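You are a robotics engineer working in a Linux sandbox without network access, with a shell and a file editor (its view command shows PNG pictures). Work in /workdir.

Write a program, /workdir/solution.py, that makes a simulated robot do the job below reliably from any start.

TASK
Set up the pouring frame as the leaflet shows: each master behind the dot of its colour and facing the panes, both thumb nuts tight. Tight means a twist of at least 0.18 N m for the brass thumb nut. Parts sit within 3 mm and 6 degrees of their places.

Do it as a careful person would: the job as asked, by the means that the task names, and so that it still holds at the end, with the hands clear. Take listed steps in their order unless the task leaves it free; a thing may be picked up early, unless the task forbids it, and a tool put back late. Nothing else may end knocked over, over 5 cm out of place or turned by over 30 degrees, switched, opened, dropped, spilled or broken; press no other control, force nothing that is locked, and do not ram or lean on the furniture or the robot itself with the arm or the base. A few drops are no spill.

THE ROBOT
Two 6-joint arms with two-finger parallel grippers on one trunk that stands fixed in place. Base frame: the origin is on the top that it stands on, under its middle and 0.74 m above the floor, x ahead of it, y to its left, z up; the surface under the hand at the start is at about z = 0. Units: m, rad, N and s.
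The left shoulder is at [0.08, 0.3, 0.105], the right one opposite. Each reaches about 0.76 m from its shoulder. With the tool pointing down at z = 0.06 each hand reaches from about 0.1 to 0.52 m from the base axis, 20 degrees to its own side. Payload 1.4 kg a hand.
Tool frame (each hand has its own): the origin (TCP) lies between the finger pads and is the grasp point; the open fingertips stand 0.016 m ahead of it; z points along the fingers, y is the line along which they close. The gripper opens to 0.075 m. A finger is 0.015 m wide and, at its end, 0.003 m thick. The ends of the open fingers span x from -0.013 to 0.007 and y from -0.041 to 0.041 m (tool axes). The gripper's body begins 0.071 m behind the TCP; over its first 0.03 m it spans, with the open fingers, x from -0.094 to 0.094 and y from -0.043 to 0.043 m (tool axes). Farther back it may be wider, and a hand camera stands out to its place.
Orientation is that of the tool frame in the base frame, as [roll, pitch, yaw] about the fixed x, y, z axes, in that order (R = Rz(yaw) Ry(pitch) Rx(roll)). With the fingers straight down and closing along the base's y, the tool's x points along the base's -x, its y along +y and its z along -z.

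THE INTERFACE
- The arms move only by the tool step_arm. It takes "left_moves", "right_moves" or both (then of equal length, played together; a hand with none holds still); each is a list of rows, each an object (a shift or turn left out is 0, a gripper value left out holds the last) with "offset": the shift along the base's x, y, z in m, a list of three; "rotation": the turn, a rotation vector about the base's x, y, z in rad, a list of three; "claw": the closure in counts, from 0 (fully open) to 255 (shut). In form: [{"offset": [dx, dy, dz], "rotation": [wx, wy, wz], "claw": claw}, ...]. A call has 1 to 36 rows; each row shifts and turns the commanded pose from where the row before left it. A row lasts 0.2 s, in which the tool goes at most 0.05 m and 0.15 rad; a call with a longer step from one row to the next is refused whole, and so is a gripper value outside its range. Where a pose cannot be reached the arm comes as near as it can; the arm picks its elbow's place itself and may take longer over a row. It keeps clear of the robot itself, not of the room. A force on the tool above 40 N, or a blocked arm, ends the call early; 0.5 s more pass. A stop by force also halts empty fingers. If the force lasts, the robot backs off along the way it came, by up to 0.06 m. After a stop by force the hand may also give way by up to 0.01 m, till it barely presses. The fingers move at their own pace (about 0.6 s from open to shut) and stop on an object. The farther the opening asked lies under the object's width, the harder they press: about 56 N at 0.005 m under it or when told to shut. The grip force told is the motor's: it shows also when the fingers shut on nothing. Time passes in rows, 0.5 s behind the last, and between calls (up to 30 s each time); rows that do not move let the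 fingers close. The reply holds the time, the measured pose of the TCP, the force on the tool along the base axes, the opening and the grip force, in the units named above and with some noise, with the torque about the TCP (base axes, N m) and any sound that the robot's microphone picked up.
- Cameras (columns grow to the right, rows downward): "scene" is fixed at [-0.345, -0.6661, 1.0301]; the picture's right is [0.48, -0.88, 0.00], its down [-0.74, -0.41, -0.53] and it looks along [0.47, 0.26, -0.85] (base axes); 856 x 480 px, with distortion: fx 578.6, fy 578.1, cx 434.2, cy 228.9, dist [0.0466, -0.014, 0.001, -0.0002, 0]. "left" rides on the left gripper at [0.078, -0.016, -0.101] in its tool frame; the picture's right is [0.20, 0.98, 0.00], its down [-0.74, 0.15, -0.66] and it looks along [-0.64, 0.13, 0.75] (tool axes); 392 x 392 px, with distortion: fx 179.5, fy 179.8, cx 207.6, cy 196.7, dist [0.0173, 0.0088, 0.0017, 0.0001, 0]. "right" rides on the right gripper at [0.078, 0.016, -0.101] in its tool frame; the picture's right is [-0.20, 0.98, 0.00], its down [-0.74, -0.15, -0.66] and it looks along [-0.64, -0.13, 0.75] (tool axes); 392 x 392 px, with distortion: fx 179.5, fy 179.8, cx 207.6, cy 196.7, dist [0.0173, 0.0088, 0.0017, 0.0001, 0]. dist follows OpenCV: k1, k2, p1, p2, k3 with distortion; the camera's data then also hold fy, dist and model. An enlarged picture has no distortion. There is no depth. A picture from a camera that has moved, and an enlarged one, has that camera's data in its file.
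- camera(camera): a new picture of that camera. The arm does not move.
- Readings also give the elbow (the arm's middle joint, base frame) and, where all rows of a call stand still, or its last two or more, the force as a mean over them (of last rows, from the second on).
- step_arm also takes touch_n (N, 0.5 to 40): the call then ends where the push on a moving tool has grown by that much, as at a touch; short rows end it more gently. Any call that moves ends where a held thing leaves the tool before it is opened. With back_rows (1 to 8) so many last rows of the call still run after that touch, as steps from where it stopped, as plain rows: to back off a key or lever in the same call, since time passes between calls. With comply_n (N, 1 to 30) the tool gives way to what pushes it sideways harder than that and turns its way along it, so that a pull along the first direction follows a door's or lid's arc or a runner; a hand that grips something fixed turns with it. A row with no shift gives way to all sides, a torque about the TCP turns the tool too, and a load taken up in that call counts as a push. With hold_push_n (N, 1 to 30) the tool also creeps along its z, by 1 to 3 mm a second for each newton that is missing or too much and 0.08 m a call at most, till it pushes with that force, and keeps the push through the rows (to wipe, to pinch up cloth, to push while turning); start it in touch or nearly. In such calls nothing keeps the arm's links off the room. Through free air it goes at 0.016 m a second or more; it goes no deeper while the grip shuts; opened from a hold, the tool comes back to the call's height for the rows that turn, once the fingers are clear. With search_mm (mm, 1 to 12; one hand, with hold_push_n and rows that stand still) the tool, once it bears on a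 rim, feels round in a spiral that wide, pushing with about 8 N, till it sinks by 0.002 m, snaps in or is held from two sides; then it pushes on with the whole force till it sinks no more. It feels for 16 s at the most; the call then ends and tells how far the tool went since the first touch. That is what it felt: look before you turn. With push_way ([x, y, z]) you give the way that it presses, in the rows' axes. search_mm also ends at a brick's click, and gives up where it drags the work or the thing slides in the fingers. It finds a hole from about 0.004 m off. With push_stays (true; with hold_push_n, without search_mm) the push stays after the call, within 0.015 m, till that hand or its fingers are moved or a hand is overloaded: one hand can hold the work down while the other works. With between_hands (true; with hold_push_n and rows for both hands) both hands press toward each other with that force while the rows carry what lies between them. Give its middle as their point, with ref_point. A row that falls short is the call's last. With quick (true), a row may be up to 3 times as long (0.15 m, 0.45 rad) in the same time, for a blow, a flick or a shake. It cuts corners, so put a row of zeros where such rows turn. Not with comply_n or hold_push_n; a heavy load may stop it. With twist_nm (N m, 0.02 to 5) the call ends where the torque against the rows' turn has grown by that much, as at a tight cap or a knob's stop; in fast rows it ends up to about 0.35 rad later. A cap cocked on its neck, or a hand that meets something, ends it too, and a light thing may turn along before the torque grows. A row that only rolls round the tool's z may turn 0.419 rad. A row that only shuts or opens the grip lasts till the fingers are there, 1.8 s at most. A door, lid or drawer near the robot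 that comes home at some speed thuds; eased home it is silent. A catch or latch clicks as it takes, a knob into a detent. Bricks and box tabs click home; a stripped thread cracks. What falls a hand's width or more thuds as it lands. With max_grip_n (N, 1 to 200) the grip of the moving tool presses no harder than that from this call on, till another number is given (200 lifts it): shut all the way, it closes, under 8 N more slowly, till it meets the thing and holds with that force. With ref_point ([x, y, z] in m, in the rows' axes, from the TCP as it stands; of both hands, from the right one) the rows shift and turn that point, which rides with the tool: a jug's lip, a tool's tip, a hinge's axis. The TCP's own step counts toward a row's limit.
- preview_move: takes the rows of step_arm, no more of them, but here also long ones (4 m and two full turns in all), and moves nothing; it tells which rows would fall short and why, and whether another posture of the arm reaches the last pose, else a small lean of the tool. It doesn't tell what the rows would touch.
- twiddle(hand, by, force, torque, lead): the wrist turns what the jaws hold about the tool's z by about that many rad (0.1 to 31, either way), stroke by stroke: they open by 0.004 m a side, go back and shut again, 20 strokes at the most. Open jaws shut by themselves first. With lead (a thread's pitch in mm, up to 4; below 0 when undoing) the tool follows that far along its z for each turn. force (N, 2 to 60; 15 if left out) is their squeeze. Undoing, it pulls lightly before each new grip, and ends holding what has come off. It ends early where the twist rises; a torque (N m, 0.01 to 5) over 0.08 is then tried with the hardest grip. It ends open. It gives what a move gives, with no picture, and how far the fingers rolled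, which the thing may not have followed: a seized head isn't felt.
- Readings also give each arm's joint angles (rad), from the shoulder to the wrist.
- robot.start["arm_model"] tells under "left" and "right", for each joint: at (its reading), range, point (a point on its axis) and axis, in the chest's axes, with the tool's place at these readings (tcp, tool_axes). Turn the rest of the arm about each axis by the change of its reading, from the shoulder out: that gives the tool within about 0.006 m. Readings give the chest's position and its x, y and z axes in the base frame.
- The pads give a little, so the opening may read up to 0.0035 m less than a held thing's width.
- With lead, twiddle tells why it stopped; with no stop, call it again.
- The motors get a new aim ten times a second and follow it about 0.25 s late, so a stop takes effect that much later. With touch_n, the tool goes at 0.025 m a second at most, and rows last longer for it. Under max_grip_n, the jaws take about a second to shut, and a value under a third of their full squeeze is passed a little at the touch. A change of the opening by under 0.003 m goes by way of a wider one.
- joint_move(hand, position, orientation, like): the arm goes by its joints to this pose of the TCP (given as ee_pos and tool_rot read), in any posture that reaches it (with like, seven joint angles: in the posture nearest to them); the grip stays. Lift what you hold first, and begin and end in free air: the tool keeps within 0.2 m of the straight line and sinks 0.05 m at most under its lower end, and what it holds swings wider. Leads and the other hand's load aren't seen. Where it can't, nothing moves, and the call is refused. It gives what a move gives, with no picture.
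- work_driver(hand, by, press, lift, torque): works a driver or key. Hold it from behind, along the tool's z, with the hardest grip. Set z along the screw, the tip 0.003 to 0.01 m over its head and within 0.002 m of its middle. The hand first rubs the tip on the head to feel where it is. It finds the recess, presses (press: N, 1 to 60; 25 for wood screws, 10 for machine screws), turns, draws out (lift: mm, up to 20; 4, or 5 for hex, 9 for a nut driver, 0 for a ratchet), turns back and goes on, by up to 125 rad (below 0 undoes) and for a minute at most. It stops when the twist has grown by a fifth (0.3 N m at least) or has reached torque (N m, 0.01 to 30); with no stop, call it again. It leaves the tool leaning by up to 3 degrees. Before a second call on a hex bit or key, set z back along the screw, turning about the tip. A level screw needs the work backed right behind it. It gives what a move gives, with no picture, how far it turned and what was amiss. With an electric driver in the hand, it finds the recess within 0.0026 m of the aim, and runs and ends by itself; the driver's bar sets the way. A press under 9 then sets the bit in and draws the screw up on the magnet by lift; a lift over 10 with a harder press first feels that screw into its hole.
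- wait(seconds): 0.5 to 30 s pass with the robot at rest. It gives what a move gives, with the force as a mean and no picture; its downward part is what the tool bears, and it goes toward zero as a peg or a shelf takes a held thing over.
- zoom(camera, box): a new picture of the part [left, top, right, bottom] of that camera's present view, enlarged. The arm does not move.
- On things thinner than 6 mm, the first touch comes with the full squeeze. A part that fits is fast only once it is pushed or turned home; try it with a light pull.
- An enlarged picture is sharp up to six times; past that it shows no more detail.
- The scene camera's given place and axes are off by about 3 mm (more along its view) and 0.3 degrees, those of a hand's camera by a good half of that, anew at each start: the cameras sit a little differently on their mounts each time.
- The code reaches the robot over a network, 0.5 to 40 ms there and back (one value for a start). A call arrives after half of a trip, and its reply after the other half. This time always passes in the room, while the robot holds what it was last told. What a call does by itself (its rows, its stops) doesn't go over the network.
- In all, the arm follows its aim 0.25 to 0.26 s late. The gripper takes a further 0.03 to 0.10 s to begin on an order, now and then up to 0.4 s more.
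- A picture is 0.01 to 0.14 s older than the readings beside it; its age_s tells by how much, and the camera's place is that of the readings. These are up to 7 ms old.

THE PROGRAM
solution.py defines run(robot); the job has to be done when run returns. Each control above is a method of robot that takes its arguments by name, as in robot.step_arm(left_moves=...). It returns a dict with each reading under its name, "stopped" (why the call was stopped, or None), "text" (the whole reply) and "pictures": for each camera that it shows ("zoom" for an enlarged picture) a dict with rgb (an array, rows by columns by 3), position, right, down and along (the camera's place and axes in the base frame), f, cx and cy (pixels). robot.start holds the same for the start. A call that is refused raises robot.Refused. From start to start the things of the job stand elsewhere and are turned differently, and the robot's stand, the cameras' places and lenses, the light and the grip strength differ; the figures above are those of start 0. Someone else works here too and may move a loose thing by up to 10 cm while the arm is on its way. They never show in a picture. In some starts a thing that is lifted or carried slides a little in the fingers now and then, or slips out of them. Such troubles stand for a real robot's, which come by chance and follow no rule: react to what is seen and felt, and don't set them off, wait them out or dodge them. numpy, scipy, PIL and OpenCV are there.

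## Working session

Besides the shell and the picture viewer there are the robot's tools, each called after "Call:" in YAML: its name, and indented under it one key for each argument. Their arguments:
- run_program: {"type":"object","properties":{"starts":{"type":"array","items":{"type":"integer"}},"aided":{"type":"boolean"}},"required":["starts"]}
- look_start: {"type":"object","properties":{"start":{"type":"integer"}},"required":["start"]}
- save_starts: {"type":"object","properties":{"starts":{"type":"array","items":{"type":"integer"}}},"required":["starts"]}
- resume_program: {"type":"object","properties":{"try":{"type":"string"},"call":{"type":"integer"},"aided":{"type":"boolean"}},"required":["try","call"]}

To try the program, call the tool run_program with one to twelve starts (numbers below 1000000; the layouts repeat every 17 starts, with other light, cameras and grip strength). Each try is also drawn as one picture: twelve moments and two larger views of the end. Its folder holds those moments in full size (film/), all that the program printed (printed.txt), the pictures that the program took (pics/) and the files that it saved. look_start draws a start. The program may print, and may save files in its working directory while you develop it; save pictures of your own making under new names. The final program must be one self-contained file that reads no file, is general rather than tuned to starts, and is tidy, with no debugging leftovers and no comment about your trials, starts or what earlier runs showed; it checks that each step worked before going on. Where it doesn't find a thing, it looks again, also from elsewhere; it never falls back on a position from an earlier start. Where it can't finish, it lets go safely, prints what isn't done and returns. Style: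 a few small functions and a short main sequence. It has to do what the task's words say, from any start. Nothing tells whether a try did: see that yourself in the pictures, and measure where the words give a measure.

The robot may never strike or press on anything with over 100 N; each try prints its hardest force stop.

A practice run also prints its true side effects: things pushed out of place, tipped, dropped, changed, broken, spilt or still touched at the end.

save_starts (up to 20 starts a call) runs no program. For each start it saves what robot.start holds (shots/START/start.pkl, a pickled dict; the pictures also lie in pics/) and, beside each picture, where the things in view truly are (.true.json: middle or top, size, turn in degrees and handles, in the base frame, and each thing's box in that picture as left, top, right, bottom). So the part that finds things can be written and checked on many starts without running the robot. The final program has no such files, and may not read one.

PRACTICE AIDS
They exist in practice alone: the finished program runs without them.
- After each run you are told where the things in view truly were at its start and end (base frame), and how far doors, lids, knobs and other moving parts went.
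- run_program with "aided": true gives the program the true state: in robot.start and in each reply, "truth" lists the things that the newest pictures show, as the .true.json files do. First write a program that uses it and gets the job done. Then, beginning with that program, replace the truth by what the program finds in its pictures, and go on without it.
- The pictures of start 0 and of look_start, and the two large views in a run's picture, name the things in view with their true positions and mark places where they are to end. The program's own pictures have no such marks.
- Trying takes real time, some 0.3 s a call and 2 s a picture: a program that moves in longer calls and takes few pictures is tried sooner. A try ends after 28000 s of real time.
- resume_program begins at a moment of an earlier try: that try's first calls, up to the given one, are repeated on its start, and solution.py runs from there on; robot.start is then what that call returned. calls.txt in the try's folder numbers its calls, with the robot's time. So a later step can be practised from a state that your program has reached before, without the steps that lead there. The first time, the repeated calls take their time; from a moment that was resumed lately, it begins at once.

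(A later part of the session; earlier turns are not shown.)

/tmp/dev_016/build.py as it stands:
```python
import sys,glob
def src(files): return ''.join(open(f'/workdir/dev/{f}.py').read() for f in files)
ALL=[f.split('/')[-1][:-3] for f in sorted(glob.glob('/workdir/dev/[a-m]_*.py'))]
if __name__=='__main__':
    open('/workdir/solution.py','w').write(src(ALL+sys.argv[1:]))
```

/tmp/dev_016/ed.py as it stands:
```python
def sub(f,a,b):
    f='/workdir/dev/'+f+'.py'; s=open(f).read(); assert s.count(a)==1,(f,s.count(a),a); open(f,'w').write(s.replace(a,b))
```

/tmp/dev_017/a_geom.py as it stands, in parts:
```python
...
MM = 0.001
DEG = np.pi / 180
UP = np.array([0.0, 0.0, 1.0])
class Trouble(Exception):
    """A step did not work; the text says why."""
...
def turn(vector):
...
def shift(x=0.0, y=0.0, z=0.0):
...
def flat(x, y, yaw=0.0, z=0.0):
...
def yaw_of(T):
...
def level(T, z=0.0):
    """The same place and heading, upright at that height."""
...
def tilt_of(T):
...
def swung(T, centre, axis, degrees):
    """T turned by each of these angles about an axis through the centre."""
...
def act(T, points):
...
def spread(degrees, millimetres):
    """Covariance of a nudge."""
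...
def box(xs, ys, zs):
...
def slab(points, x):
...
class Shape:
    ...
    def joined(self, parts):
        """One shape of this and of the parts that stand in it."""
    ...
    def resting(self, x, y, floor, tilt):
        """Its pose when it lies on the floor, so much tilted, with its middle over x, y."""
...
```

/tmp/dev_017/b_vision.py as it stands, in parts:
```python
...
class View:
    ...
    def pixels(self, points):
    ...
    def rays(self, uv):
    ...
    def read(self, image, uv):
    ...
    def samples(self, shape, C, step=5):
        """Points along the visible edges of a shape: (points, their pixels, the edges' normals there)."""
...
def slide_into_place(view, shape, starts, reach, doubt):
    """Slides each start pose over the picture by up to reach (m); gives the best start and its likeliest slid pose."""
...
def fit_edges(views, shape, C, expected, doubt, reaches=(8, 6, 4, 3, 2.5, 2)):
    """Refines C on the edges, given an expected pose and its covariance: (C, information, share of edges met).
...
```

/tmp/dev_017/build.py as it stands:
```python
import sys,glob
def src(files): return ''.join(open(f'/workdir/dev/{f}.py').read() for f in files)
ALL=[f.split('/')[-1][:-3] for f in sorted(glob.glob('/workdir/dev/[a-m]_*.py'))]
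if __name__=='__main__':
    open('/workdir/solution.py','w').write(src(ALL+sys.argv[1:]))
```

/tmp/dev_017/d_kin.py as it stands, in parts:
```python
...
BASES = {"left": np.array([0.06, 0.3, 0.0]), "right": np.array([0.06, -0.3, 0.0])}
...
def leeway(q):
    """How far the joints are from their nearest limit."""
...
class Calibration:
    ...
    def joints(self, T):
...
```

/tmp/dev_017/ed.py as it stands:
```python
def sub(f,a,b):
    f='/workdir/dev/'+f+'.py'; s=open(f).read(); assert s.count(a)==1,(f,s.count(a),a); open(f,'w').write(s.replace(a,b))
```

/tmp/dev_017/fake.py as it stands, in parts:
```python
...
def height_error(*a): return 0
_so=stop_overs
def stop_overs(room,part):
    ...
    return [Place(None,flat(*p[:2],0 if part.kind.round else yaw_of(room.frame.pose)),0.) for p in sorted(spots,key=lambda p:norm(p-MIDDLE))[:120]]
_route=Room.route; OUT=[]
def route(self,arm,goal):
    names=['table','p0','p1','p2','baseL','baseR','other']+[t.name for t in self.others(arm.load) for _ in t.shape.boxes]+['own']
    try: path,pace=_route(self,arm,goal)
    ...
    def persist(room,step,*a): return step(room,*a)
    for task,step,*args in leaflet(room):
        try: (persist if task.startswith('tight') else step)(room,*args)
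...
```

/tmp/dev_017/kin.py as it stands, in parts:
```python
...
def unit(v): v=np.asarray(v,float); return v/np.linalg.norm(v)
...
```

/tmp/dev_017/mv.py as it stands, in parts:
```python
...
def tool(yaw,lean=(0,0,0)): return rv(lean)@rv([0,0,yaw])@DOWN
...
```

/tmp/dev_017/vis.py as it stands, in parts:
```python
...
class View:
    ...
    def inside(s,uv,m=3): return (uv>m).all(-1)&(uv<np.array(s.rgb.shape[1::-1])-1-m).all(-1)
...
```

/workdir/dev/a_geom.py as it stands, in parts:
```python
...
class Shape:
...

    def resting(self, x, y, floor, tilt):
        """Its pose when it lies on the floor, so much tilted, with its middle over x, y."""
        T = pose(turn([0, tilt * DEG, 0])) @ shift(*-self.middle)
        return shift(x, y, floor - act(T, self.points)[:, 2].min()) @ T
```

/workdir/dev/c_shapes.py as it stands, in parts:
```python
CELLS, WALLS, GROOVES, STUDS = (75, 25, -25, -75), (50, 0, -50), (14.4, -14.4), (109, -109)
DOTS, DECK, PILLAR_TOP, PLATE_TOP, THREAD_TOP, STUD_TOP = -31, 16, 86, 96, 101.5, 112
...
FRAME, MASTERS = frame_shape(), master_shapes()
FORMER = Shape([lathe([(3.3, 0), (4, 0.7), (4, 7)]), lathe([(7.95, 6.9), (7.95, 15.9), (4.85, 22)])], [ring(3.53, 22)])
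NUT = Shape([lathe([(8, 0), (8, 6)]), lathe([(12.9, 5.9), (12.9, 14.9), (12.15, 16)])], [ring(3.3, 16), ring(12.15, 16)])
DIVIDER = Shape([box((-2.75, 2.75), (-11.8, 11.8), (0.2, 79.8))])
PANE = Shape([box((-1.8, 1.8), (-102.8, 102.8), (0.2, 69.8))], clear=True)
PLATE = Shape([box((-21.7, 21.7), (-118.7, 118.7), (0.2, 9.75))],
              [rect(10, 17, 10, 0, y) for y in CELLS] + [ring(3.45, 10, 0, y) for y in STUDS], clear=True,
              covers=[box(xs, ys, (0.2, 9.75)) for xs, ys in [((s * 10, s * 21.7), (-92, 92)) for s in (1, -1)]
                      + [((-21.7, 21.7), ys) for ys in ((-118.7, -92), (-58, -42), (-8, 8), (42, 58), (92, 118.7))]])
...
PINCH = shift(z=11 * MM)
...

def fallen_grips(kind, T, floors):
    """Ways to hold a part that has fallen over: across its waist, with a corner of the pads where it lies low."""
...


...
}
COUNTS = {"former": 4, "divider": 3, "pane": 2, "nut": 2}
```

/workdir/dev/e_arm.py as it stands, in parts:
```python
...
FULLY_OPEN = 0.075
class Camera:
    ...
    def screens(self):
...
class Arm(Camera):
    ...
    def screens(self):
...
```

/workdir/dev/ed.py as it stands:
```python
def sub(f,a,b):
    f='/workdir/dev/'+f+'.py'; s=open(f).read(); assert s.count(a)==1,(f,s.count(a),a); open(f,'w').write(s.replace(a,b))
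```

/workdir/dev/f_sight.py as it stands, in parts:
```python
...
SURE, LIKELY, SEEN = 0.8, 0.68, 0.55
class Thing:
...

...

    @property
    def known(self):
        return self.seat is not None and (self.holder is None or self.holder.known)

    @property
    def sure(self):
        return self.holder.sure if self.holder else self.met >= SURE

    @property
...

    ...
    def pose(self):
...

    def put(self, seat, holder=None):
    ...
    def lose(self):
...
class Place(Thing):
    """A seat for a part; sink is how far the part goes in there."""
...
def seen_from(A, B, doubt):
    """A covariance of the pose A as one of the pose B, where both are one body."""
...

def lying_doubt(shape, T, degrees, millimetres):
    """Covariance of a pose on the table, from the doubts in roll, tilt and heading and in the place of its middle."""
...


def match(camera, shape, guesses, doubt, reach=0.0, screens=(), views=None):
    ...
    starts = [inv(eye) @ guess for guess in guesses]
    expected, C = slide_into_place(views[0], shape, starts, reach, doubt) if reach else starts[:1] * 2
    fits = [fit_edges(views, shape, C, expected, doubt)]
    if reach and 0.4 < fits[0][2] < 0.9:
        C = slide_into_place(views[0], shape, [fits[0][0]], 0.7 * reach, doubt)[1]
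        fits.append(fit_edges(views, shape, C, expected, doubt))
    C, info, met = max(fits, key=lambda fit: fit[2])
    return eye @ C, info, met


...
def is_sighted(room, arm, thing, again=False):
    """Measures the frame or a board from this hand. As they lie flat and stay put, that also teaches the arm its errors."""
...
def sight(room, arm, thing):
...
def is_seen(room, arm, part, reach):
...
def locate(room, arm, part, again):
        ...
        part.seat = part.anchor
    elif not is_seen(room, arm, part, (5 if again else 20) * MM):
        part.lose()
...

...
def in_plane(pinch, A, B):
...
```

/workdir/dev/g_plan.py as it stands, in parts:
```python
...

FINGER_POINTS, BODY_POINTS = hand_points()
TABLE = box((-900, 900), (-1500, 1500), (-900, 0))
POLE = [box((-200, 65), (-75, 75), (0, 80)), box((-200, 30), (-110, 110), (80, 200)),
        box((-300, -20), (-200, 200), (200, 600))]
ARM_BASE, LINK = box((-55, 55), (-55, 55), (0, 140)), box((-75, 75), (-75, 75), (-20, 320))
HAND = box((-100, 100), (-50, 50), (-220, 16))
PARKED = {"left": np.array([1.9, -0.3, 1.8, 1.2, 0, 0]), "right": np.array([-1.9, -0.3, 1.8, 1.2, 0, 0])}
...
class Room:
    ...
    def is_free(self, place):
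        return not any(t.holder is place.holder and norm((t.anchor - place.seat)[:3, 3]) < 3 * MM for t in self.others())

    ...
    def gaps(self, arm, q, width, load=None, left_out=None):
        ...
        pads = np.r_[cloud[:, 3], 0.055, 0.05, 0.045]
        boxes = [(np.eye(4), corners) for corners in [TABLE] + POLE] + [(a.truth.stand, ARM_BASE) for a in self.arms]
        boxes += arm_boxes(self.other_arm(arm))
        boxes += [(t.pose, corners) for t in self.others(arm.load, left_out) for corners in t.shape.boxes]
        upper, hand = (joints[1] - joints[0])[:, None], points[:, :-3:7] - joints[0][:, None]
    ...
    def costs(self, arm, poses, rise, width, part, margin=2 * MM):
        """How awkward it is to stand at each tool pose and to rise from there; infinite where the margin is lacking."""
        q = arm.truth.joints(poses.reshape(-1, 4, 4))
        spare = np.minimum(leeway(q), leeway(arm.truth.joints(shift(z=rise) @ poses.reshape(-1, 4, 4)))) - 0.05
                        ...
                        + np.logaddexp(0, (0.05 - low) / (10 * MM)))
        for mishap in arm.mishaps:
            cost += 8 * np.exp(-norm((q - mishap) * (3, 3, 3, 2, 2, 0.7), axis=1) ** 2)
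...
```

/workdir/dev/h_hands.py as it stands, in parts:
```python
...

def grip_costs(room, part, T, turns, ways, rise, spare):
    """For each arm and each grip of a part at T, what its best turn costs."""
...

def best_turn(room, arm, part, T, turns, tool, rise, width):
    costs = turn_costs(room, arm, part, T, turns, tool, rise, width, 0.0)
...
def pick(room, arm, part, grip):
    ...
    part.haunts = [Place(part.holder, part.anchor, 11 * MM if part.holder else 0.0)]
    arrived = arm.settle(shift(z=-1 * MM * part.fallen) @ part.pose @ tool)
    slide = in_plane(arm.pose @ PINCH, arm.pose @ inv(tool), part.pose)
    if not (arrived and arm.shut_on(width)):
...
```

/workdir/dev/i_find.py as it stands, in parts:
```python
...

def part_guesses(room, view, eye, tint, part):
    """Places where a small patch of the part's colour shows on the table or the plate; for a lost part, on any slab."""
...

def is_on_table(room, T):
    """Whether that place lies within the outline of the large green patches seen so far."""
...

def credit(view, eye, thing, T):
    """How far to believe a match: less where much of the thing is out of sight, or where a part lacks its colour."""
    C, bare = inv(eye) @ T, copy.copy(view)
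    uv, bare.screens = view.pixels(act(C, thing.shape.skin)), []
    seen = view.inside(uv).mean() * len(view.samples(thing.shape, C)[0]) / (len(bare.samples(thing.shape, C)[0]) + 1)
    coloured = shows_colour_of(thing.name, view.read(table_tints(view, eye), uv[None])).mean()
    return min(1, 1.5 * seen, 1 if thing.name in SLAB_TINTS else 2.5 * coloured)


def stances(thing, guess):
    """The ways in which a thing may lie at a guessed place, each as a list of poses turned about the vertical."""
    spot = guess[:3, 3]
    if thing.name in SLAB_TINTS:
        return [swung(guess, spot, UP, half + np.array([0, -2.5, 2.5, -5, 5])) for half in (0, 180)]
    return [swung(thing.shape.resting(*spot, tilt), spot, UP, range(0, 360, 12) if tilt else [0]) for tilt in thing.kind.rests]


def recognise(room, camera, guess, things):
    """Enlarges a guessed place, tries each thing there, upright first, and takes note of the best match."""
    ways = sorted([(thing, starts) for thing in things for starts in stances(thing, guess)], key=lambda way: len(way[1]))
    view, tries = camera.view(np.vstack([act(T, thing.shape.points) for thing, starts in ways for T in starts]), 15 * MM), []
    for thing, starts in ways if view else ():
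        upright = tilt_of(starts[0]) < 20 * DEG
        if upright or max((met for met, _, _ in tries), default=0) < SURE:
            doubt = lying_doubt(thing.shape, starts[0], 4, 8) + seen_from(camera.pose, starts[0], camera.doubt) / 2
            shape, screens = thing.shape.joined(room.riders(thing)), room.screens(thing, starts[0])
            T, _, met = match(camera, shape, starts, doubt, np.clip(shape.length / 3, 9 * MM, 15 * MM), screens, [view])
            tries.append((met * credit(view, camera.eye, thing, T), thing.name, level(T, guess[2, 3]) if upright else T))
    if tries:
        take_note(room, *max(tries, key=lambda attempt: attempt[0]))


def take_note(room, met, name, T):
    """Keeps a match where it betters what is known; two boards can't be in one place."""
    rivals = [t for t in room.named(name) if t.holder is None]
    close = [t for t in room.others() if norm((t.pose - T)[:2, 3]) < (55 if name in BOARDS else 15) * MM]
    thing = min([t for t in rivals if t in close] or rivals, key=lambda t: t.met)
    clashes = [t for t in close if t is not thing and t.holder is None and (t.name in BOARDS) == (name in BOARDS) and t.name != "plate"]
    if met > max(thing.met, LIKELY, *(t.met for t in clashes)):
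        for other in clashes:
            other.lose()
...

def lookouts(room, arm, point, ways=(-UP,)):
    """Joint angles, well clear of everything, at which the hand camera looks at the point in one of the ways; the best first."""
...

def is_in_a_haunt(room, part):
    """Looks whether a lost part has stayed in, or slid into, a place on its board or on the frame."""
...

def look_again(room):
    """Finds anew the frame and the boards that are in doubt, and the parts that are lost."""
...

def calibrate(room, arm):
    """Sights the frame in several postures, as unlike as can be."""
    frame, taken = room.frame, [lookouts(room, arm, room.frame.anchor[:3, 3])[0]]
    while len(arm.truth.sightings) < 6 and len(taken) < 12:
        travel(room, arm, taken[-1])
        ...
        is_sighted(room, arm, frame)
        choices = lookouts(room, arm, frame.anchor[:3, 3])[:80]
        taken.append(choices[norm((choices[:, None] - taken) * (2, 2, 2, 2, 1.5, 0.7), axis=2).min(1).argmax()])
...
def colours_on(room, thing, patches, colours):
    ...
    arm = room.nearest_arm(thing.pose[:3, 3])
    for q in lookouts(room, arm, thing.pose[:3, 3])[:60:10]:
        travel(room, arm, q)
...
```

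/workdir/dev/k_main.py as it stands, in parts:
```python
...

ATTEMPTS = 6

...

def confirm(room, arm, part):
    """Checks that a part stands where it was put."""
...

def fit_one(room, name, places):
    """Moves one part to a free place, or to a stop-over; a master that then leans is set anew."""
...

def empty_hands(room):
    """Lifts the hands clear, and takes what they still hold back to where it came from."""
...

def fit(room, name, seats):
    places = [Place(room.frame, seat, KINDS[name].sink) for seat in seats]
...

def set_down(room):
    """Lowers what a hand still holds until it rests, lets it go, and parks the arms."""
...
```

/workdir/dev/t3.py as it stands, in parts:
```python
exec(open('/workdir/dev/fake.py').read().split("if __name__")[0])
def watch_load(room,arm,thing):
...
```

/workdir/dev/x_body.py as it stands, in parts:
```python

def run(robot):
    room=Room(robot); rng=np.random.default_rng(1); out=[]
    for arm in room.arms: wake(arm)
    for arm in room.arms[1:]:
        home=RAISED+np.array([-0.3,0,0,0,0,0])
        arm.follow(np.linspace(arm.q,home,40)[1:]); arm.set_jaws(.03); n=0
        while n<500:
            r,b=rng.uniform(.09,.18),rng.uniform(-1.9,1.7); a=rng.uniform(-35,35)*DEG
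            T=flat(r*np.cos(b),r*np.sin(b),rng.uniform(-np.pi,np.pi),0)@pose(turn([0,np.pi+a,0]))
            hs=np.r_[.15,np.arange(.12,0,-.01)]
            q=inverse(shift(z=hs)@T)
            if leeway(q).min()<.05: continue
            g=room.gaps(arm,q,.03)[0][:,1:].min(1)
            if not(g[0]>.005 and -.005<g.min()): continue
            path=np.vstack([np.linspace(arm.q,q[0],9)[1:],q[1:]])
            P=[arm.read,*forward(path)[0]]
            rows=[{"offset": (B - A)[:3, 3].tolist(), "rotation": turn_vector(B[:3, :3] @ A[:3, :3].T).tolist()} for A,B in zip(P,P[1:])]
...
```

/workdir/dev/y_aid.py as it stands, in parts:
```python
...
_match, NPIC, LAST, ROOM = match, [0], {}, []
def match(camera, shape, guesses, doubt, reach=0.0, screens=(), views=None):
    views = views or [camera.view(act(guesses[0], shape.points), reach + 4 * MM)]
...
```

View /workdir/dev/v/a.jpg

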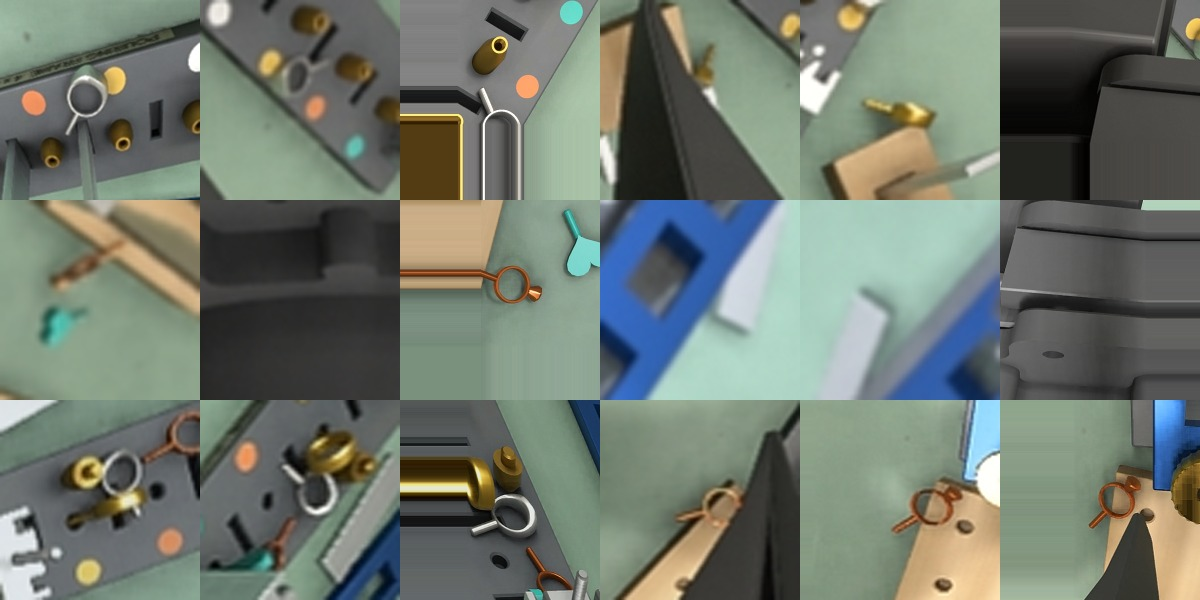

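```bash
cd /workdir && cp -r dev /tmp/dev_019 && cat > /tmp/e1.py <<'E'
import sys; sys.path.insert(0,'/workdir/dev')
from ed import sub
import re
def between(f,a,b,new):
    p='/workdir/dev/'+f+'.py'; s=open(p).read(); i=s.index(a); j=s.index(b,i) if b else len(s); open(p,'w').write(s[:i]+new+s[j:])
# ---- shapes
sub('a_geom','''    def resting(self, x, y, floor, tilt):
        """Its pose when it lies on the floor, so much tilted, with its middle over x, y."""
        T = pose(turn([0, tilt * DEG, 0])) @ shift(*-self.middle)
''','''    def resting(self, x, y, floor, tilt, roll=0):
        """Its pose when it lies on the floor, so much tilted and rolled, with its middle over x, y."""
        T = pose(turn([0, tilt * DEG, 0]) @ turn(UP * roll * DEG)) @ shift(*-self.middle)
''')
between('c_shapes','def fallen_grips','COUNTS =','''def all_round(width, waist, closing="y"):
    """Ways to hold a fallen part across its waist, from any side; where it lies low, with the pads' end or corner."""
    centre = flat(0, 0, np.pi / 2 if closing == "x" else 0, waist * MM)
    spots = [(0, 0), (0, 1.5), (0, 3)] + [(s * x, z) for s in (1, -1) for x, z in ((2, 1.5), (3.5, 2.5), (4.5, 3.3))]
    return [(centre @ pose(turn([0, np.pi + a, 0]) @ turn(UP * flip)) @ inv(PINCH @ shift(x * MM, 0, z * MM)), width * MM, abs(x) + 2 * z)
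            for a in np.arange(0, 181, 7.5) * DEG for flip in (0, np.pi) for x, z in spots]


class Kind:
    """sink: how far it goes into its place; turns: in how many ways it can be turned there; rests: the tilts at which
    it can lie on the table; rescues: its grips when it has fallen over."""

    def __init__(self, shape, sink, turns, ways, rests=(), rescues=()):
        self.shape, self.sink, self.grips, self.rests, self.rescues = shape, sink * MM, ways, rests, rescues or ways
        self.turns = np.array([flat(0, 0, 2 * np.pi * k / turns) for k in range(turns)])
        self.round, small = turns > 2, shape.points.max() < 0.05
        # A round part can be taken a little askew: it comes straight between the pads.
        sways = swung(np.eye(4), act(ways[0][0], PINCH[:3, 3]), (1, 0, 0), (0, -15, 15) if self.round else (0,))
        self.approaches = np.vstack([self.turns @ sway for sway in sways])
        self.play = (spread((1.5, 1.5, 5), 0.7) if self.round else spread((3, 3, 5), 0.5) if small
                     else spread((0.7, 1.5, 0.4), (0.5, 1, 0.5)))
        self.slack = spread((0.7, 0.15, 0.5), (0.2, 0.4, 0.2)) if shape is PANE else spread((0.7, 2, 0.5), (1.5, 0.4, 1.5))


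KINDS = {
    "former": Kind(FORMER, 7, 24, grips(16, 8.5, lean=45), (0, 50, 90, 117, 180), all_round(16, 13)),
    "gold": Kind(MASTERS["gold"], 9, 2, grips(9, 27, "x", 45) + grips(23, 23, cost=1), (90,),
                 all_round(23, 28.7) + all_round(9, 28.7, "x")),
    "silver": Kind(MASTERS["silver"], 9, 2, grips(11, 28, "x", 45) + grips(23, 23, cost=1), (87,),
                   all_round(23, 28.7) + all_round(8, 28.7, "x")),
    "copper": Kind(MASTERS["copper"], 9, 2, grips(10, 35, "x", 45, cost=1) + grips(22, 23), (86,),
                   all_round(22, 28.7) + all_round(6, 28.7, "x")),
    "teal": Kind(MASTERS["teal"], 9, 2, grips(6, 25, "x", 45) + grips(26, 27, cost=1), (90,),
                 all_round(26, 32.3) + all_round(6, 30, "x")),
    "divider": Kind(DIVIDER, 10, 2, grips(6, 62, "x", 45) + grips(24, 64, lean=45, cost=8), (90,),
                    all_round(24, 70) + all_round(24, 40) + all_round(6, 70, "x")),
    "pane": Kind(PANE, 70, 2, grips(4, 57, "x", 45, (-75, -68, -32, -25, -18, 18, 25, 32, 68, 75))),
    "plate": Kind(PLATE, 26, 2, grips(44, 1.8, "x", places=(-25, 0, 25)), (0,)),
    "nut": Kind(NUT, 10.5, 24, grips(26, 4), (0, 50, 90, 180), all_round(26, 11)),
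}
''')
# ---- sight
sub('f_sight','''    @property
    def approaches(self):
        return np.eye(4)[None] if self.fallen else self.kind.approaches
''','''    @property
    def approaches(self):
        return self.kind.turns if self.fallen else self.kind.approaches

    @property
    def grips(self):
        return self.kind.rescues if self.fallen else self.kind.grips
''')
sub('f_sight','''def match(camera''','''def loose_doubt(shape, T, degrees, millimetres):
    """Covariance of a pose that may be off in any way."""
    return seen_from(shift(*shape.middle), np.eye(4), spread(degrees, millimetres))


def match(camera'''.replace('shape, T, degrees','shape, degrees'))
sub('f_sight','''    expected, C = slide_into_place(views[0], shape, starts, reach, doubt) if reach else starts[:1] * 2
    fits = [fit_edges(views, shape, C, expected, doubt)]
    if reach and 0.4 < fits[0][2] < 0.9:
        C = slide_into_place(views[0], shape, [fits[0][0]], 0.7 * reach, doubt)[1]
        fits.append(fit_edges(views, shape, C, expected, doubt))
''','''    trials = [slide_into_place(views[0], shape, starts, reach, doubt)] if reach else zip(starts, starts)
    fits = [fit_edges(views, shape, C, expected, doubt) for expected, C in trials]
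    if reach and 0.4 < fits[0][2] < 0.9:
        C = slide_into_place(views[0], shape, [fits[0][0]], 0.7 * reach, doubt)[1]
        fits.append(fit_edges(views, shape, C, trials[0][0], doubt))
''')
sub('f_sight','''    elif not is_seen(room, arm, part, (5 if again else 20) * MM):''','''    elif not is_seen(room, arm, part, (5 if again or part.fallen else 20) * MM):''')
# ---- plan
sub('g_plan','''ARM_BASE, LINK = box((-55, 55), (-55, 55), (0, 140)), box((-75, 75), (-75, 75), (-20, 320))
HAND = box((-100, 100), (-50, 50), (-220, 16))''','''ARM_BASE = [box((-55, 55), (-55, 55), (0, 140)), box((-45, 45), (-110, 110), (0, 60))]
LINK, HAND = box((-75, 75), (-75, 75), (-20, 320)), box((-100, 100), (-50, 50), (-220, 16))''')
sub('g_plan','''        boxes = [(np.eye(4), corners) for corners in [TABLE] + POLE] + [(a.truth.stand, ARM_BASE) for a in self.arms]
        boxes += arm_boxes(self.other_arm(arm))
''','''        boxes = [(np.eye(4), corners) for corners in [TABLE] + POLE] + arm_boxes(self.other_arm(arm))
        boxes += [(a.truth.stand, corners) for a in self.arms for corners in ARM_BASE]
''')
sub('g_plan','''[:3, 3]) < 3 * MM for t in self.others())''','''[:3, 3]) < 6 * MM for t in self.others())''')
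between('g_plan','        q = arm.truth.joints(poses.reshape(-1, 4, 4))','        for mishap in','''        T = poses.reshape(-1, 4, 4)
        q, low = arm.truth.joints(T), act(T, BODY_CORNERS)[..., 2].min(1)
        spare = np.minimum(leeway(q), leeway(arm.truth.joints(shift(z=rise) @ T))) - 0.05
        cost, ok = np.full(len(q), np.inf), np.flatnonzero((spare > 20 * margin - 0.04) & (low > 0))
        for some in (ok[k:k + 300] for k in range(0, len(ok), 300)):
            gaps, behind = self.gaps(arm, q[some], width, left_out=part)
            cost[some] = (np.where(gaps > margin - 1.7 * MM, 8 * np.exp(-gaps / (2.5 * MM)), np.inf).sum(1)
                          + 3 * np.exp(-spare[some] / 0.07) + np.logaddexp(0, behind / (8 * MM))
                          + np.logaddexp(0, (0.05 - low[some]) / (10 * MM)))
''')
sub('g_plan','''FINGER_POINTS, BODY_POINTS = hand_points()
''','''FINGER_POINTS, BODY_POINTS = hand_points()
BODY_CORNERS = BODY_POINTS[ConvexHull(BODY_POINTS[:, :3]).vertices, :3]
''')
# ---- hands
between('h_hands','def grip_costs','def best_turn','''def grip_costs(room, part, T, turns, ways, rise, spare, costs):
    """Adds to the costs, for each arm and each grip of a part at T, what its best turn costs."""
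    tools, widths, own = (np.array(column) for column in zip(*ways))
    costs = costs + np.tile(own / 2, (len(room.arms), 1))
    for (k, arm), width in itertools.product(enumerate(room.arms), set(widths)):
        alike = (widths == width) & np.isfinite(costs[k])
        if alike.any():
            costs[k, alike] += turn_costs(room, arm, part, T, turns, tools[alike], rise, width + spare, 2 * MM).min(0)
    return costs


def take_costs(room, part, T, turns, ways, costs=0.0):
    return grip_costs(room, part, T, turns, ways, 0.025, JAW_ROOM, costs)


def give_costs(room, part, place, ways, costs=0.0):
    return grip_costs(room, part, place.pose, part.kind.turns, ways, place.sink + 0.008, LET_GO, costs)


''')
sub('h_hands','''    arrived = arm.settle(shift(z=-1 * MM * part.fallen) @ part.pose @ tool)
''','''    arrived = arm.settle(shift(z=2 * MM * part.fallen) @ part.pose @ tool)
    if part.fallen:
        arm.glide(shift(z=-2 * MM) @ part.pose @ tool, pace=0.002, trust=0.0)
''')
# ---- find
between('i_find','def part_guesses','def is_on_table','''def colour_patches(room, view, eye, tint, part):
    """A map of where the part's colour shows, other than on known parts; for a lost part, where it stands out."""
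    patches = shows_colour_of(part.name, tint)
    if part.near is not None:
        patches &= norm((tint - tint[0, 0] + tints(view.rgb[0, 0]) - tints(cv2.medianBlur(view.rgb, 41))) * (1, 1, 0.6), axis=2) > 0.13
    patches = cv2.dilate(patches.astype(np.uint8), np.ones((3, 3)))
    for thing in room.others():
        points = act(inv(eye) @ thing.pose, thing.shape.points)
        if thing.sure and thing.name not in (*SLAB_TINTS, "pane") and points[:, 2].min() > 0.05:
            hull = cv2.convexHull(view.pixels(points).round().astype(np.int32))
            cv2.polylines(cv2.fillConvexPoly(patches, hull, 0), [hull], True, 0, 4)
    return patches


def part_guesses(room, view, eye, tint, part):
    """Places where a small patch of the part's colour shows on the table or the plate; for a lost part, on any slab."""
    _, _, stats, centres = cv2.connectedComponentsWithStats(colour_patches(room, view, eye, tint, part))
    green, guesses = from_above(view, eye, tint, [TABLE_TINT], 0) > 0.9, []
    for ray, area in zip(view.rays(centres[1:]) @ eye[:3, :3].T, stats[1:, 4]):
        depth = (8 * MM - eye[2, 3]) / min(ray[2], -0.01)
        spot = eye[:3, 3] + ray * depth
        if not 8 * MM < np.sqrt(area) * depth / view.f < 55 * MM:
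            continue
        if part.near is None and any(t.name != "plate" for t in room.slabs_under(spot, 5 * MM)):
            continue
        if room.slabs_under(spot, 30 * MM) or green[norm(GROUND - spot, axis=2) < 40 * MM].sum() * CELL ** 2 > 0.0029:
            guesses += [flat(*(spot + ray * floor / ray[2])[:2], 0, floor) for floor in room.floors(spot)]
    return guesses if part.near is None else sorted(guesses, key=lambda guess: norm(guess[:3, 3] - part.near))[:12]


''')
sub('i_find','''(tint - tint[0, 0] + tints(view.rgb[0, 0]) - tints(cv2.medianBlur(view.rgb, 41)))''','''(tints(view.rgb) - tints(cv2.medianBlur(view.rgb, 41)))''')
between('i_find','def credit','def take_note','''def credit(view, eye, thing, T):
    """How far to believe a match: less where much of the thing is out of sight, or where a part lacks its colour."""
    C, bare = inv(eye) @ T, copy.copy(view)
    uv, bare.screens = view.samples(thing.shape, C)[1], []
    seen = view.inside(view.pixels(act(C, thing.shape.skin))).mean() * len(uv) / (len(bare.samples(thing.shape, C)[1]) + 1)
    if thing.name in SLAB_TINTS or not len(uv):
        return min(1, 1.5 * seen)
    coloured = cv2.dilate(shows_colour_of(thing.name, table_tints(view, eye)).astype(np.float32), np.ones((7, 7)))
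    return min(1, 1.5 * seen, 2 * view.read(coloured, uv[None]).mean())


def stances(thing, guess):
    """The ways in which a thing may lie at a guessed place, in groups of like poses; a lost part may lean on something."""
    spot = guess[:3, 3]
    if thing.name in SLAB_TINTS:
        return [swung(guess, spot, UP, half + np.array([0, -2.5, 2.5, -5, 5])) for half in (0, 180)]
    groups = [[(tilt, 0)] for tilt in thing.kind.rests if thing.near is not None or tilt <= 90]
    if thing.near is not None:
        groups += [[(tilt, 0) for tilt in (28, 68, 145)]] if thing.kind.round else [
            [(tilt, roll) for tilt in (45, 68, 90, 115)] for roll in (0, 45, 90, 135)]
    return [[T for tilt, roll in group
             for T in swung(thing.shape.resting(*spot, tilt, roll), spot, UP, range(0, 360, 12) if tilt % 180 else [0])]
            for group in groups]


def recognise(room, camera, guess, things):
    """Enlarges a guessed place, tries each thing there, the plainest ways first, and takes note of the best match."""
    ways = sorted([(thing, starts) for thing in things for starts in stances(thing, guess)], key=lambda way: len(way[1]))
    view, tries = camera.view(np.vstack([act(T, thing.shape.points) for thing, starts in ways for T in starts]), 15 * MM), []
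    for thing, starts in ways if view else ():
        upright, shape = tilt_of(starts[0]) < 20 * DEG, thing.shape.joined(room.riders(thing))
        if len(starts) <= 5 or max((met for met, _, _ in tries), default=0) < (SURE if thing.near is None else 0.9):
            doubt = lying_doubt(shape, starts[0], 4, 8) + seen_from(camera.pose, starts[0], camera.doubt) / 2
            reach = 15 * MM if thing.name in SLAB_TINTS else max(shape.length / 2.6, 9 * MM)
            T, _, met = match(camera, shape, starts, doubt if upright else loose_doubt(shape, 7, 6), reach,
                              room.screens(thing, starts[0]), [view])
            tries.append((met * credit(view, camera.eye, thing, T), thing.name, level(T, guess[2, 3]) if upright else T))
    if tries:
        take_note(room, *max(tries, key=lambda attempt: attempt[0]))


''')
between('i_find','def lookouts','def is_in_a_haunt','''def lookouts(room, arm, points, ways=(-UP,)):
    """Joint angles, well clear of everything, at which the hand camera sees the points past the fingers; the best first."""
    points = np.atleast_2d(points)
    bearing = np.arctan2(*(points.mean(0) - BASES[arm.name])[1::-1])
    q = np.random.default_rng(0).uniform([bearing - 1, -0.9, 0.6, 0.4, -1, -1.8], [bearing + 1, 1.0, 2.2, 1.35, 1, 1.8], (20000, 6))
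    T = arm.truth.tool(q)
    eye = T @ arm.mount
    seen, ray = act(inv(eye), points), points.mean(0) - eye[:, :3, 3]
    far, hidden = norm(ray, axis=1), (np.abs(seen[..., :2] / seen[..., 2:] - (0, -0.6)) > (0.95, 0.42)).any(2).mean(1)
    cost = 4 * (1 - seen.mean(1) @ unit((0, -0.4, 1)) / far) + 3 * (1 - np.inner(ray, ways).max(1) / far)
    cost += 20 * (far - 0.36) ** 2 + hidden
    order = [k for k in cost.argsort() if T[k, 2, 3] > 0.17 and leeway(q[k]) > 0.15][:500]
    gaps, behind = room.gaps(arm, q[order], FULLY_OPEN)
    return q[order][(gaps.min(1) > 0.03) & (behind < -0.02)]


def examine(room, part):
    """Measures a fallen part from four sides, as it may lean on something; forgets it where that doesn't bear it out."""
    shape, arm, T, mets = part.shape, room.nearest_arm(part.pose[:3, 3]), part.pose, []
    doubt = loose_doubt(shape, 9, 7)
    for side in ((1, 0), (-1, 0), (0, 1), (0, -1)):
        middle = act(T, shape.middle)
        travel(room, arm, lookouts(room, arm, middle, [unit((*side, -1.7))])[0])
        swings = swung(T, middle, T[:3, 1], (0,) if max(mets[:2], default=0) > SURE and mets[1:] else (0, -12, 12, -24, 24))
        seen, info, met = match(arm, shape, swings, doubt, 12 * MM, room.screens(part))
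        if met > SEEN:
            T, doubt = seen, inv(inv(doubt) + info) + loose_doubt(shape, 2, 1.2)
        mets.append(met)
    low = act(T, shape.points)[:, 2].min()
    drop = min((low - floor for floor in room.floors(act(T, shape.middle))), key=abs)
    part.met = float(sorted(mets)[-2] > LIKELY and low > -6 * MM)
    part.put(shift(z=-drop * (drop < 3 * MM)) @ T if part.met else None)


def find(room, wanted):
    """Looks for things from one place after another, first near where they were lost, till all are sure."""
    near = wanted[0].near
    spots = SURVEY if near is None else sorted(SURVEY + [near] + [near + 0.1 * unit(MIDDLE - near)], key=lambda spot: norm(spot - near))
    for rank, spot in itertools.product((0, 25), spots):
        if all(t.met >= (LIKELY if rank else SURE) for t in wanted):
            break
        arm = room.nearest_arm(spot)
        for q in lookouts(room, arm, spot)[rank:rank + 1]:
            travel(room, arm, q)
            scan(room, arm, wanted)
        if rank:
            scan(room, room.scene, wanted)
        for part in room.others():
            if part in wanted and part.fallen and part.met < 1:
                examine(room, part)


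def is_seen_from_above(room, arm, part):
    """Looks from up to four sides whether a part is where it should be."""
    for q in lookouts(room, arm, part.pose[:3, 3])[:80:20]:
        travel(room, arm, q)
        if is_seen(room, arm, part, 5 * MM):
            return True
    return False


def watch_load(room, arm, thing):
    """Measures with the other hand how a pane held over the thing has slid: the holding hand sees it only edge-on."""
    sight(room, arm, thing)
    part, other, hand = arm.load, room.other_arm(arm), inv(thing.pose) @ arm.pose
    ways, anchor, best = [unit(side * part.pose[:3, 0] - 0.5 * UP) for side in (1, -1)], part.anchor, 0.65
    for q in lookouts(room, other, act(part.pose, PANE.middle) - 0.04 * UP, ways)[:12:3]:
        move(room, other, q)
        if is_sighted(room, other, thing):
            pinch, guess = thing.pose @ hand @ PINCH, thing.pose @ hand @ anchor
            doubt = seen_from(pinch, guess, spread((0.7, 4, 0.4), (4, 0.8, 4)))
            swings = [T for y in (0, -5, 5) for T in swung(guess @ shift(y=y * MM), pinch[:3, 3], pinch[:3, 1], range(-12, 13, 2))]
            T, _, met = match(other, PANE, swings, doubt, 0, room.screens(part) + arm.screens(),
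                              [other.view(act(guess, PANE.points), 20 * MM)])
            if met > best:
                best = met
                part.put(in_plane(pinch, guess, T) @ anchor, arm)
        if best > 0.85:
            break
    park(room, [other])


''')
between('i_find','def look_again','def calibrate','''def check_frame(room):
    """Looks whether the masters, and the formers without one, still stand in the frame."""
    for part in room.things[::-1]:
        if part.holder is room.frame and part.name in ("former", *MASTERS):
            bare = room.is_free(Place(room.frame, shift(z=13 * MM) @ part.anchor, 0.0))
            if bare and not is_seen_from_above(room, room.nearest_arm(part.pose[:3, 3]), part):
                part.haunts = [Place(room.frame, part.anchor, 0.0)]
                part.lose()


def find_lost(room):
    """Finds anew the frame and the boards that are in doubt, and the parts that are lost; gives what it looked for."""
    lost = [thing for thing in room.things if thing.holder is None and thing.met < LIKELY]
    for thing in lost:
        if not isinstance(thing, Part) or not is_in_a_haunt(room, thing) and thing.kind.rests:
            find(room, [thing])
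    return lost


def look_again(room):
    """Finds what is lost; where a part may have fallen on the open frame, also what it has knocked out."""
    lost = [thing for thing in find_lost(room) if thing.near is not None and (not thing.known or thing.fallen)]
    if room.named("plate")[0].holder is None and any(room.frame in room.slabs_under(thing.near, 0.06) for thing in lost):
        check_frame(room)
        find_lost(room)


''')
sub('i_find','''    frame, taken = room.frame, [lookouts(room, arm, room.frame.anchor[:3, 3])[0]]
''','''    frame, corners = room.frame, act(room.frame.anchor, FRAME.boxes[0])
    taken = [lookouts(room, arm, corners)[0]]
''')
sub('i_find','lookouts(room, arm, frame.anchor[:3, 3])[:80]','lookouts(room, arm, corners)[:80]')
sub('i_find','''    for q in lookouts(room, arm, thing.pose[:3, 3])[:60:10]:''','''    for q in lookouts(room, arm, act(thing.pose, thing.shape.boxes[0]))[:40:5]:''')
sub('f_sight','''    @property
    def fallen(self):
        return self.holder is None and tilt_of(self.seat) > 20 * DEG

''','')
sub('f_sight','''    @property
    def ground(self):''','''    @property
    def fallen(self):
        return self.holder is None and tilt_of(self.seat) > 20 * DEG

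    @property
    def ground(self):''')
# ---- main
between('k_main','ATTEMPTS = 6','def confirm','''ATTEMPTS, MOVES = 6, 40


def leaflet(room):
    """The parts in the leaflet's order, each with its seats on the frame."""
    yield "former", [shift(0, y * MM, 9 * MM) for y in CELLS]
    for colour, y in zip(room.dots, CELLS):
        yield colour, [shift(0, y * MM, 22 * MM)]
    yield "divider", [flat(0, y * MM, np.pi / 2, 6 * MM) for y in WALLS]
    yield "pane", [shift(x * MM, 0, DECK * MM) for x in GROOVES]
    yield "plate", [shift(z=PILLAR_TOP * MM)]
    yield "nut", [shift(0, y * MM, THREAD_TOP * MM) for y in STUDS]


def open_steps(room):
    """The parts that the frame still lacks, each with its free places."""
    steps = [(name, [Place(room.frame, seat, KINDS[name].sink) for seat in seats]) for name, seats in leaflet(room)]
    return [(name, list(filter(room.is_free, places))) for name, places in steps if any(map(room.is_free, places))]


def free_homes(room, part):
    """The empty places on the part's board."""
    homes = [t.home for t in room.things if isinstance(t, Part) and t.home]
    return [home for home in homes if part.home and home.holder is part.home.holder and room.is_free(home)]


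def bare_spots(room, part):
    """Spots in the middle of the table that are seen to have room for the part."""
    arm = room.nearest_arm(part.pose[:3, 3])
    travel(room, arm, lookouts(room, arm, MIDDLE)[0])
    view, reach = arm.view(), int((norm(part.shape.points - part.shape.middle, axis=1).max() + 0.02) / CELL)
    table = from_above(view, arm.eye, table_tints(view, arm.eye), [TABLE_TINT], 0)
    bare = cv2.erode(cv2.medianBlur(table.astype(np.float32), 3), np.ones((2 * reach + 1,) * 2)) > 0.4
    return sorted(GROUND[::8, ::8][bare[::8, ::8]], key=lambda spot: norm(spot - MIDDLE))[:120]


def stop_overs(room, part):
    """Places to set a part down between two grips, in groups: on its board, and on the table in each way it can lie."""
    yield free_homes(room, part)
    tilts = [tilt for tilt in part.kind.rests if tilt == 0 or part.fallen and tilt < 180]
    spots = bare_spots(room, part) if tilts else []
    for tilt in tilts:
        yield [Place(None, flat(*spot[:2], 2.4 * k if tilt else yaw_of(room.frame.pose)) @ part.shape.resting(0, 0, 0, tilt), 0.0)
               for k, spot in zip(range(160), itertools.cycle(spots))]


def detour(room, part, takes, places):
    """The best stop-over, with the costs of the grips to it; where none leads on to a place, the most upright one."""
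    kind, leading, others = part.kind, [], []
    for stops in filter(None, stop_overs(room, part)):
        tilt = tilt_of(stops[0].pose)
        ways, goals = (kind.rescues, places + free_homes(room, part)) if tilt > DEG else (kind.grips, places)
        onward = np.min([give_costs(room, part, goal, ways) for goal in goals], 0)
        for stop in itertools.takewhile(lambda _: len(leading) < 12, stops):
            costs = give_costs(room, part, stop, part.grips, takes)
            if np.isfinite(costs.min()):
                further = take_costs(room, part, stop.pose, kind.turns, ways, onward).min()
                others.append((costs + 100 * tilt, stop))
                leading += [(costs + further, stop)] * int(np.isfinite(further))
        if leading:
            break
    if not (leading or others and part.fallen):
        raise Trouble("no hand can bring the %s to its place" % part.name)
    return min(leading or others, key=lambda option: option[0].min())


def next_move(room, parts, places):
    """Matches parts to places, a fallen part first, and gives the best move: (part, place, arm, grip)."""
    parts = [part for part in parts if part.fallen][:1] or parts
    ways = parts[0].grips
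    takes = np.array([take_costs(room, part, part.pose, part.approaches, ways) for part in parts])
    usable = np.where(np.isfinite(takes).any(0), 0, np.inf)
    gives = np.array([give_costs(room, parts[0], place, ways, usable) for place in places])
    least = np.minimum((takes[:, None] + gives[None]).min((2, 3)), 99)
    i, j = min(zip(*linear_sum_assignment(least)), key=lambda pair: least[pair])
    costs, place = takes[i] + gives[j], places[j]
    if np.isinf(costs.min()):
        i = takes.min((1, 2)).argmin()
        costs, place = detour(room, parts[i], takes[i], places)
    a, g = np.unravel_index(costs.argmin(), costs.shape)
    return parts[i], place, room.arms[a], ways[g]


''')
between('k_main','def fit_one','def empty_hands','''def fit_next(room):
    """Moves the next part to a free place, or to a stop-over; a master that then leans is set anew."""
    for name, places in open_steps(room)[:1]:
        parts = [part for part in room.named(name) if part.known and part.holder is not room.frame]
        if not parts:
            raise Trouble("a %s is not found" % name)
        for _ in range(3):
            part, place, arm, grip = next_move(room, parts, places)
            pick(room, arm, part, grip)
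            put_in(room, arm, place)
            confirm(room, arm, part)
            if name not in MASTERS or part.holder is not room.frame or tilt_of(part.seat) < 4.5 * DEG:
                break
            part.anchor = part.seat


''')
between('k_main','def fit(room','def set_down','''def assemble(room):
    for _ in range(MOVES):
        if not open_steps(room):
            return
        persist(room, fit_next)
    raise Trouble("the parts do not come to stand in their places")


''')
between('k_main','def run(robot)',None,'''def run(robot):
    room = Room(robot)
    try:
        for arm in room.arms:
            wake(arm)
        get_bearings(room)
        persist(room, survey)
        assemble(room)
        for nut in room.named("nut"):
            persist(room, tighten, nut)
        print("The pouring frame is set up.")
    except Trouble as trouble:
        lacking = ["%d x %s" % (len(places), name) for name, places in open_steps(room)] + ["master colours"] * (not room.dots)
        print("Stopped, as %s. Not done: %s." % (trouble, ", ".join(lacking + ["tightening the nuts"])))
    stand_clear(room)
''')
E
python3 /tmp/e1.py && python3 dev/build.py && python3 dev/lint.py
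```

```text
1765 lines; longest 138
```

```bash
cd /workdir && cat > /tmp/e2.py <<'E'
import sys; sys.path.insert(0,'/workdir/dev')
from ed import sub
sub('c_shapes','all_round(16, 13)','all_round(16, 12)')
sub('i_find','''(0,) if max(mets[:2], default=0) > SURE and mets[1:] else (0, -12, 12, -24, 24))''','''(0, -12, 12, -24, 24) if len(mets) < 2 else (0,))''')
sub('i_find','''        arm = room.nearest_arm(spot)
        for q in lookouts(room, arm, spot)[rank:rank + 1]:''','''        arm, seats = room.nearest_arm(spot), [t.seat for t in wanted]
        for q in lookouts(room, arm, spot)[rank:rank + 1]:''')
sub('i_find','''        for part in room.others():
            if part in wanted and part.fallen and part.met < 1:
                examine(room, part)
''','''        for thing, seat in zip(wanted, seats):
            if thing.known and thing.fallen and thing.seat is not seat:
                examine(room, thing)
''')
sub('i_find','''                part.haunts = [Place(room.frame, part.anchor, 0.0)]
''','')
p='/workdir/dev/fake.py'; s=open(p).read()
i=s.index('_so=stop_overs'); j=s.index('_route=Room.route')
s=s[:i]+'''def watch_load(*a): pass
def bare_spots(room,part):
    r=norm(part.shape.points-part.shape.middle,axis=1).max()+.02
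    spots=[p for p in GROUND[::8,::8].reshape(-1,3) if norm(p-MIDDLE)<.25 and norm(p)>.06+r and all((np.abs(act(inv(t.pose),p))[:2]>t.shape.points.max(0)[:2]+r).any() for t in room.others(part) if not t.holder)]
    return sorted(spots,key=lambda p:norm(p-MIDDLE))[:120]
_detour=detour
def detour(*a):
    c,s=_detour(*a); OUT.append('RELAY%.0f'%(tilt_of(s.pose)/DEG)); return c,s
'''+s[j:]
i=s.index('    for task,step,*args in leaflet')
s=s[:i]+'''    try:
        assemble(room)
        for n in room.named('nut'): tighten(room,n)
    except Trouble as e: OUT.append('XXX(%s)'%e)
    print(s,*[o for i,o in enumerate(OUT) if o!=OUT[i-1] or ':' in o],'%.0fs'%(time.time()-t0),flush=True)
'''
s=s.replace("['table','p0','p1','p2','baseL','baseR','other']","['table','p0','p1','p2','o1','o2','o3','baseL','footL','baseR','footR']")
open(p,'w').write(s)
E
python3 /tmp/e2.py; export OMP_NUM_THREADS=1 OPENBLAS_NUM_THREADS=1; (timeout 500 python3 dev/fake.py 019_start48 019_start34 0 1 3 4 5 6 7 > /tmp/f1.txt 2>&1 &  timeout 500 python3 dev/fake.py 8 9 10 11 12 14 15 16 017_start35 > /tmp/f2.txt 2>&1; wait); cat /tmp/f1.txt /tmp/f2.txt
```

```text
019_start48 fo:R22 fo:L29 fo:R37 fo:R29 si:L7 go:L7 co:L29 te:R15 di:L15 di:L15 di:L0 pa:L29 pa:L37 pl:L15 nu:R22 nu:L29 L0x13 L7x12 42s
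019_start34 fo:R0 fo:R14 fo:R14 fo:R37 si:R29 go:R7 co:R7 te:R0 di:R15 di:R15 di:R7 pa:R29 pa:R29 pl:R0 nu:R15 nu:R15 R0x13 34s
0 fo:R0 fo:R14 fo:R14 fo:R37 si:R0 go:R7 co:R7 te:R0 di:R15 di:R15 di:R7 pa:R15 pa:R29 pl:R0 nu:R15 nu:R15 R0x13 32s
1 fo:R7 fo:R22 fo:R14 fo:R15 [back 43] [back 42] si:R29 go:R15 co:R15 te:R7 di:L15 di:L7 di:L7 pa:R29 pa:R29 pl:L15 nu:R15 RELAY0 nu:R7 nu:L15 R7x12 L0x13 46s
3 fo:R7 fo:R15 fo:L14 fo:R14 [back 60] [back 57] si:R29 go:R15 co:R15 te:R7 di:L15 di:L15 di:L7 pa:R22 pa:R29 pl:L15 nu:R15 nu:R29 L7x13 R7x13 37s
4 fo:L0 fo:L14 fo:L14 fo:R22 si:L29 go:L7 co:L29 te:R15 di:L15 di:L15 di:L7 pa:L29 pa:R37 pl:L7 nu:L22 nu:R22 L7x13 38s
5 fo:L0 fo:R0 fo:L14 fo:R14 si:R29 go:R15 co:R7 te:R7 di:L15 di:L15 di:L7 pa:R22 pa:R22 pl:L7 nu:R7 nu:R29 R7x13 L0x13 40s
6 fo:L7 fo:L14 fo:L14 fo:R7 si:R29 go:R15 co:R15 te:R7 di:L15 di:L7 di:L7 pa:R29 pa:R29 pl:L15 nu:R15 RELAY0 nu:R0 nu:L15 L0x13 R7x13 46s
7 fo:R7 fo:L14 fo:L29 fo:R14 [back 64] si:R29 go:L15 co:R15 te:R7 di:L15 di:L7 di:L7 pa:R29 pa:R29 pl:L15 nu:R15 RELAY0 nu:R0 nu:L15 R7x13 L0x13 51s
8 fo:L0 fo:L7 fo:L14 fo:L14 si:L29 go:L7 co:R29 te:R15 di:L7 di:L7 di:L7 pa:L37 pa:R37 pl:L15 nu:R22 RELAY0 nu:R0 nu:L15 L7x13 L0x13 47s
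9 fo:L7 fo:R7 fo:R14 fo:L7 si:R29 go:R15 co:R7 te:R0 di:R15 di:R15 di:L15 pa:R22 pa:R22 pl:L22 nu:R15 nu:R22 R7x13 L7x12 41s
10 fo:L14 fo:R29 fo:L22 fo:R37 si:L7 go:L7 co:L0 te:L29 di:L15 di:L7 di:L0 pa:L22 pa:L29 pl:L7 nu:R22 RELAY0 nu:R29 nu:L15 L7x13 L7x12 47s
11 fo:L0 fo:L14 fo:L14 fo:R22 si:L7 go:L15 co:L29 te:R15 di:L15 di:L7 di:L7 pa:L29 pa:L37 pl:L15 nu:R22 nu:L29 L0x13 L7x13 38s
12 fo:L0 fo:L0 fo:L14 fo:L14 si:R45 go:L15 co:R29 te:R15 di:L7 di:L7 di:L0 pa:R37 pa:R37 pl:L22 nu:L22 nu:R14 L15x9 L7x13 40s
14 fo:R29 fo:R22 fo:L14 fo:R29 si:L7 go:L7 co:L22 te:R15 di:L15 di:L7 di:L0 pa:L22 pa:L37 pl:L15 nu:R22 RELAY0 nu:R0 nu:L15 L0x13 L7x13 45s
15 fo:R7 fo:R15 fo:R14 fo:R14 si:R29 go:R7 co:R7 te:R0 di:L29 di:L22 di:L15 pa:R22 pa:R22 pl:L22 nu:R7 nu:R22 R7x13 L7x12 36s
16 fo:R7 fo:L14 fo:R29 fo:L14 si:L7 go:L7 co:L7 te:R7 di:L7 di:L7 di:L0 pa:L29 pa:L37 pl:L7 nu:L15 nu:L22 L7x13 L0x13 40s
017_start35 fo:L52! fo:R0 fo:R37 fo:R14 [back 34] si:R29 go:R15 co:R15 te:R7 di:L15 di:L7 di:L7 pa:R22 pa:R29 pl:R22 nu:R15 RELAY0 nu:R0 nu:L15 R7x13 L0x13 41s
```

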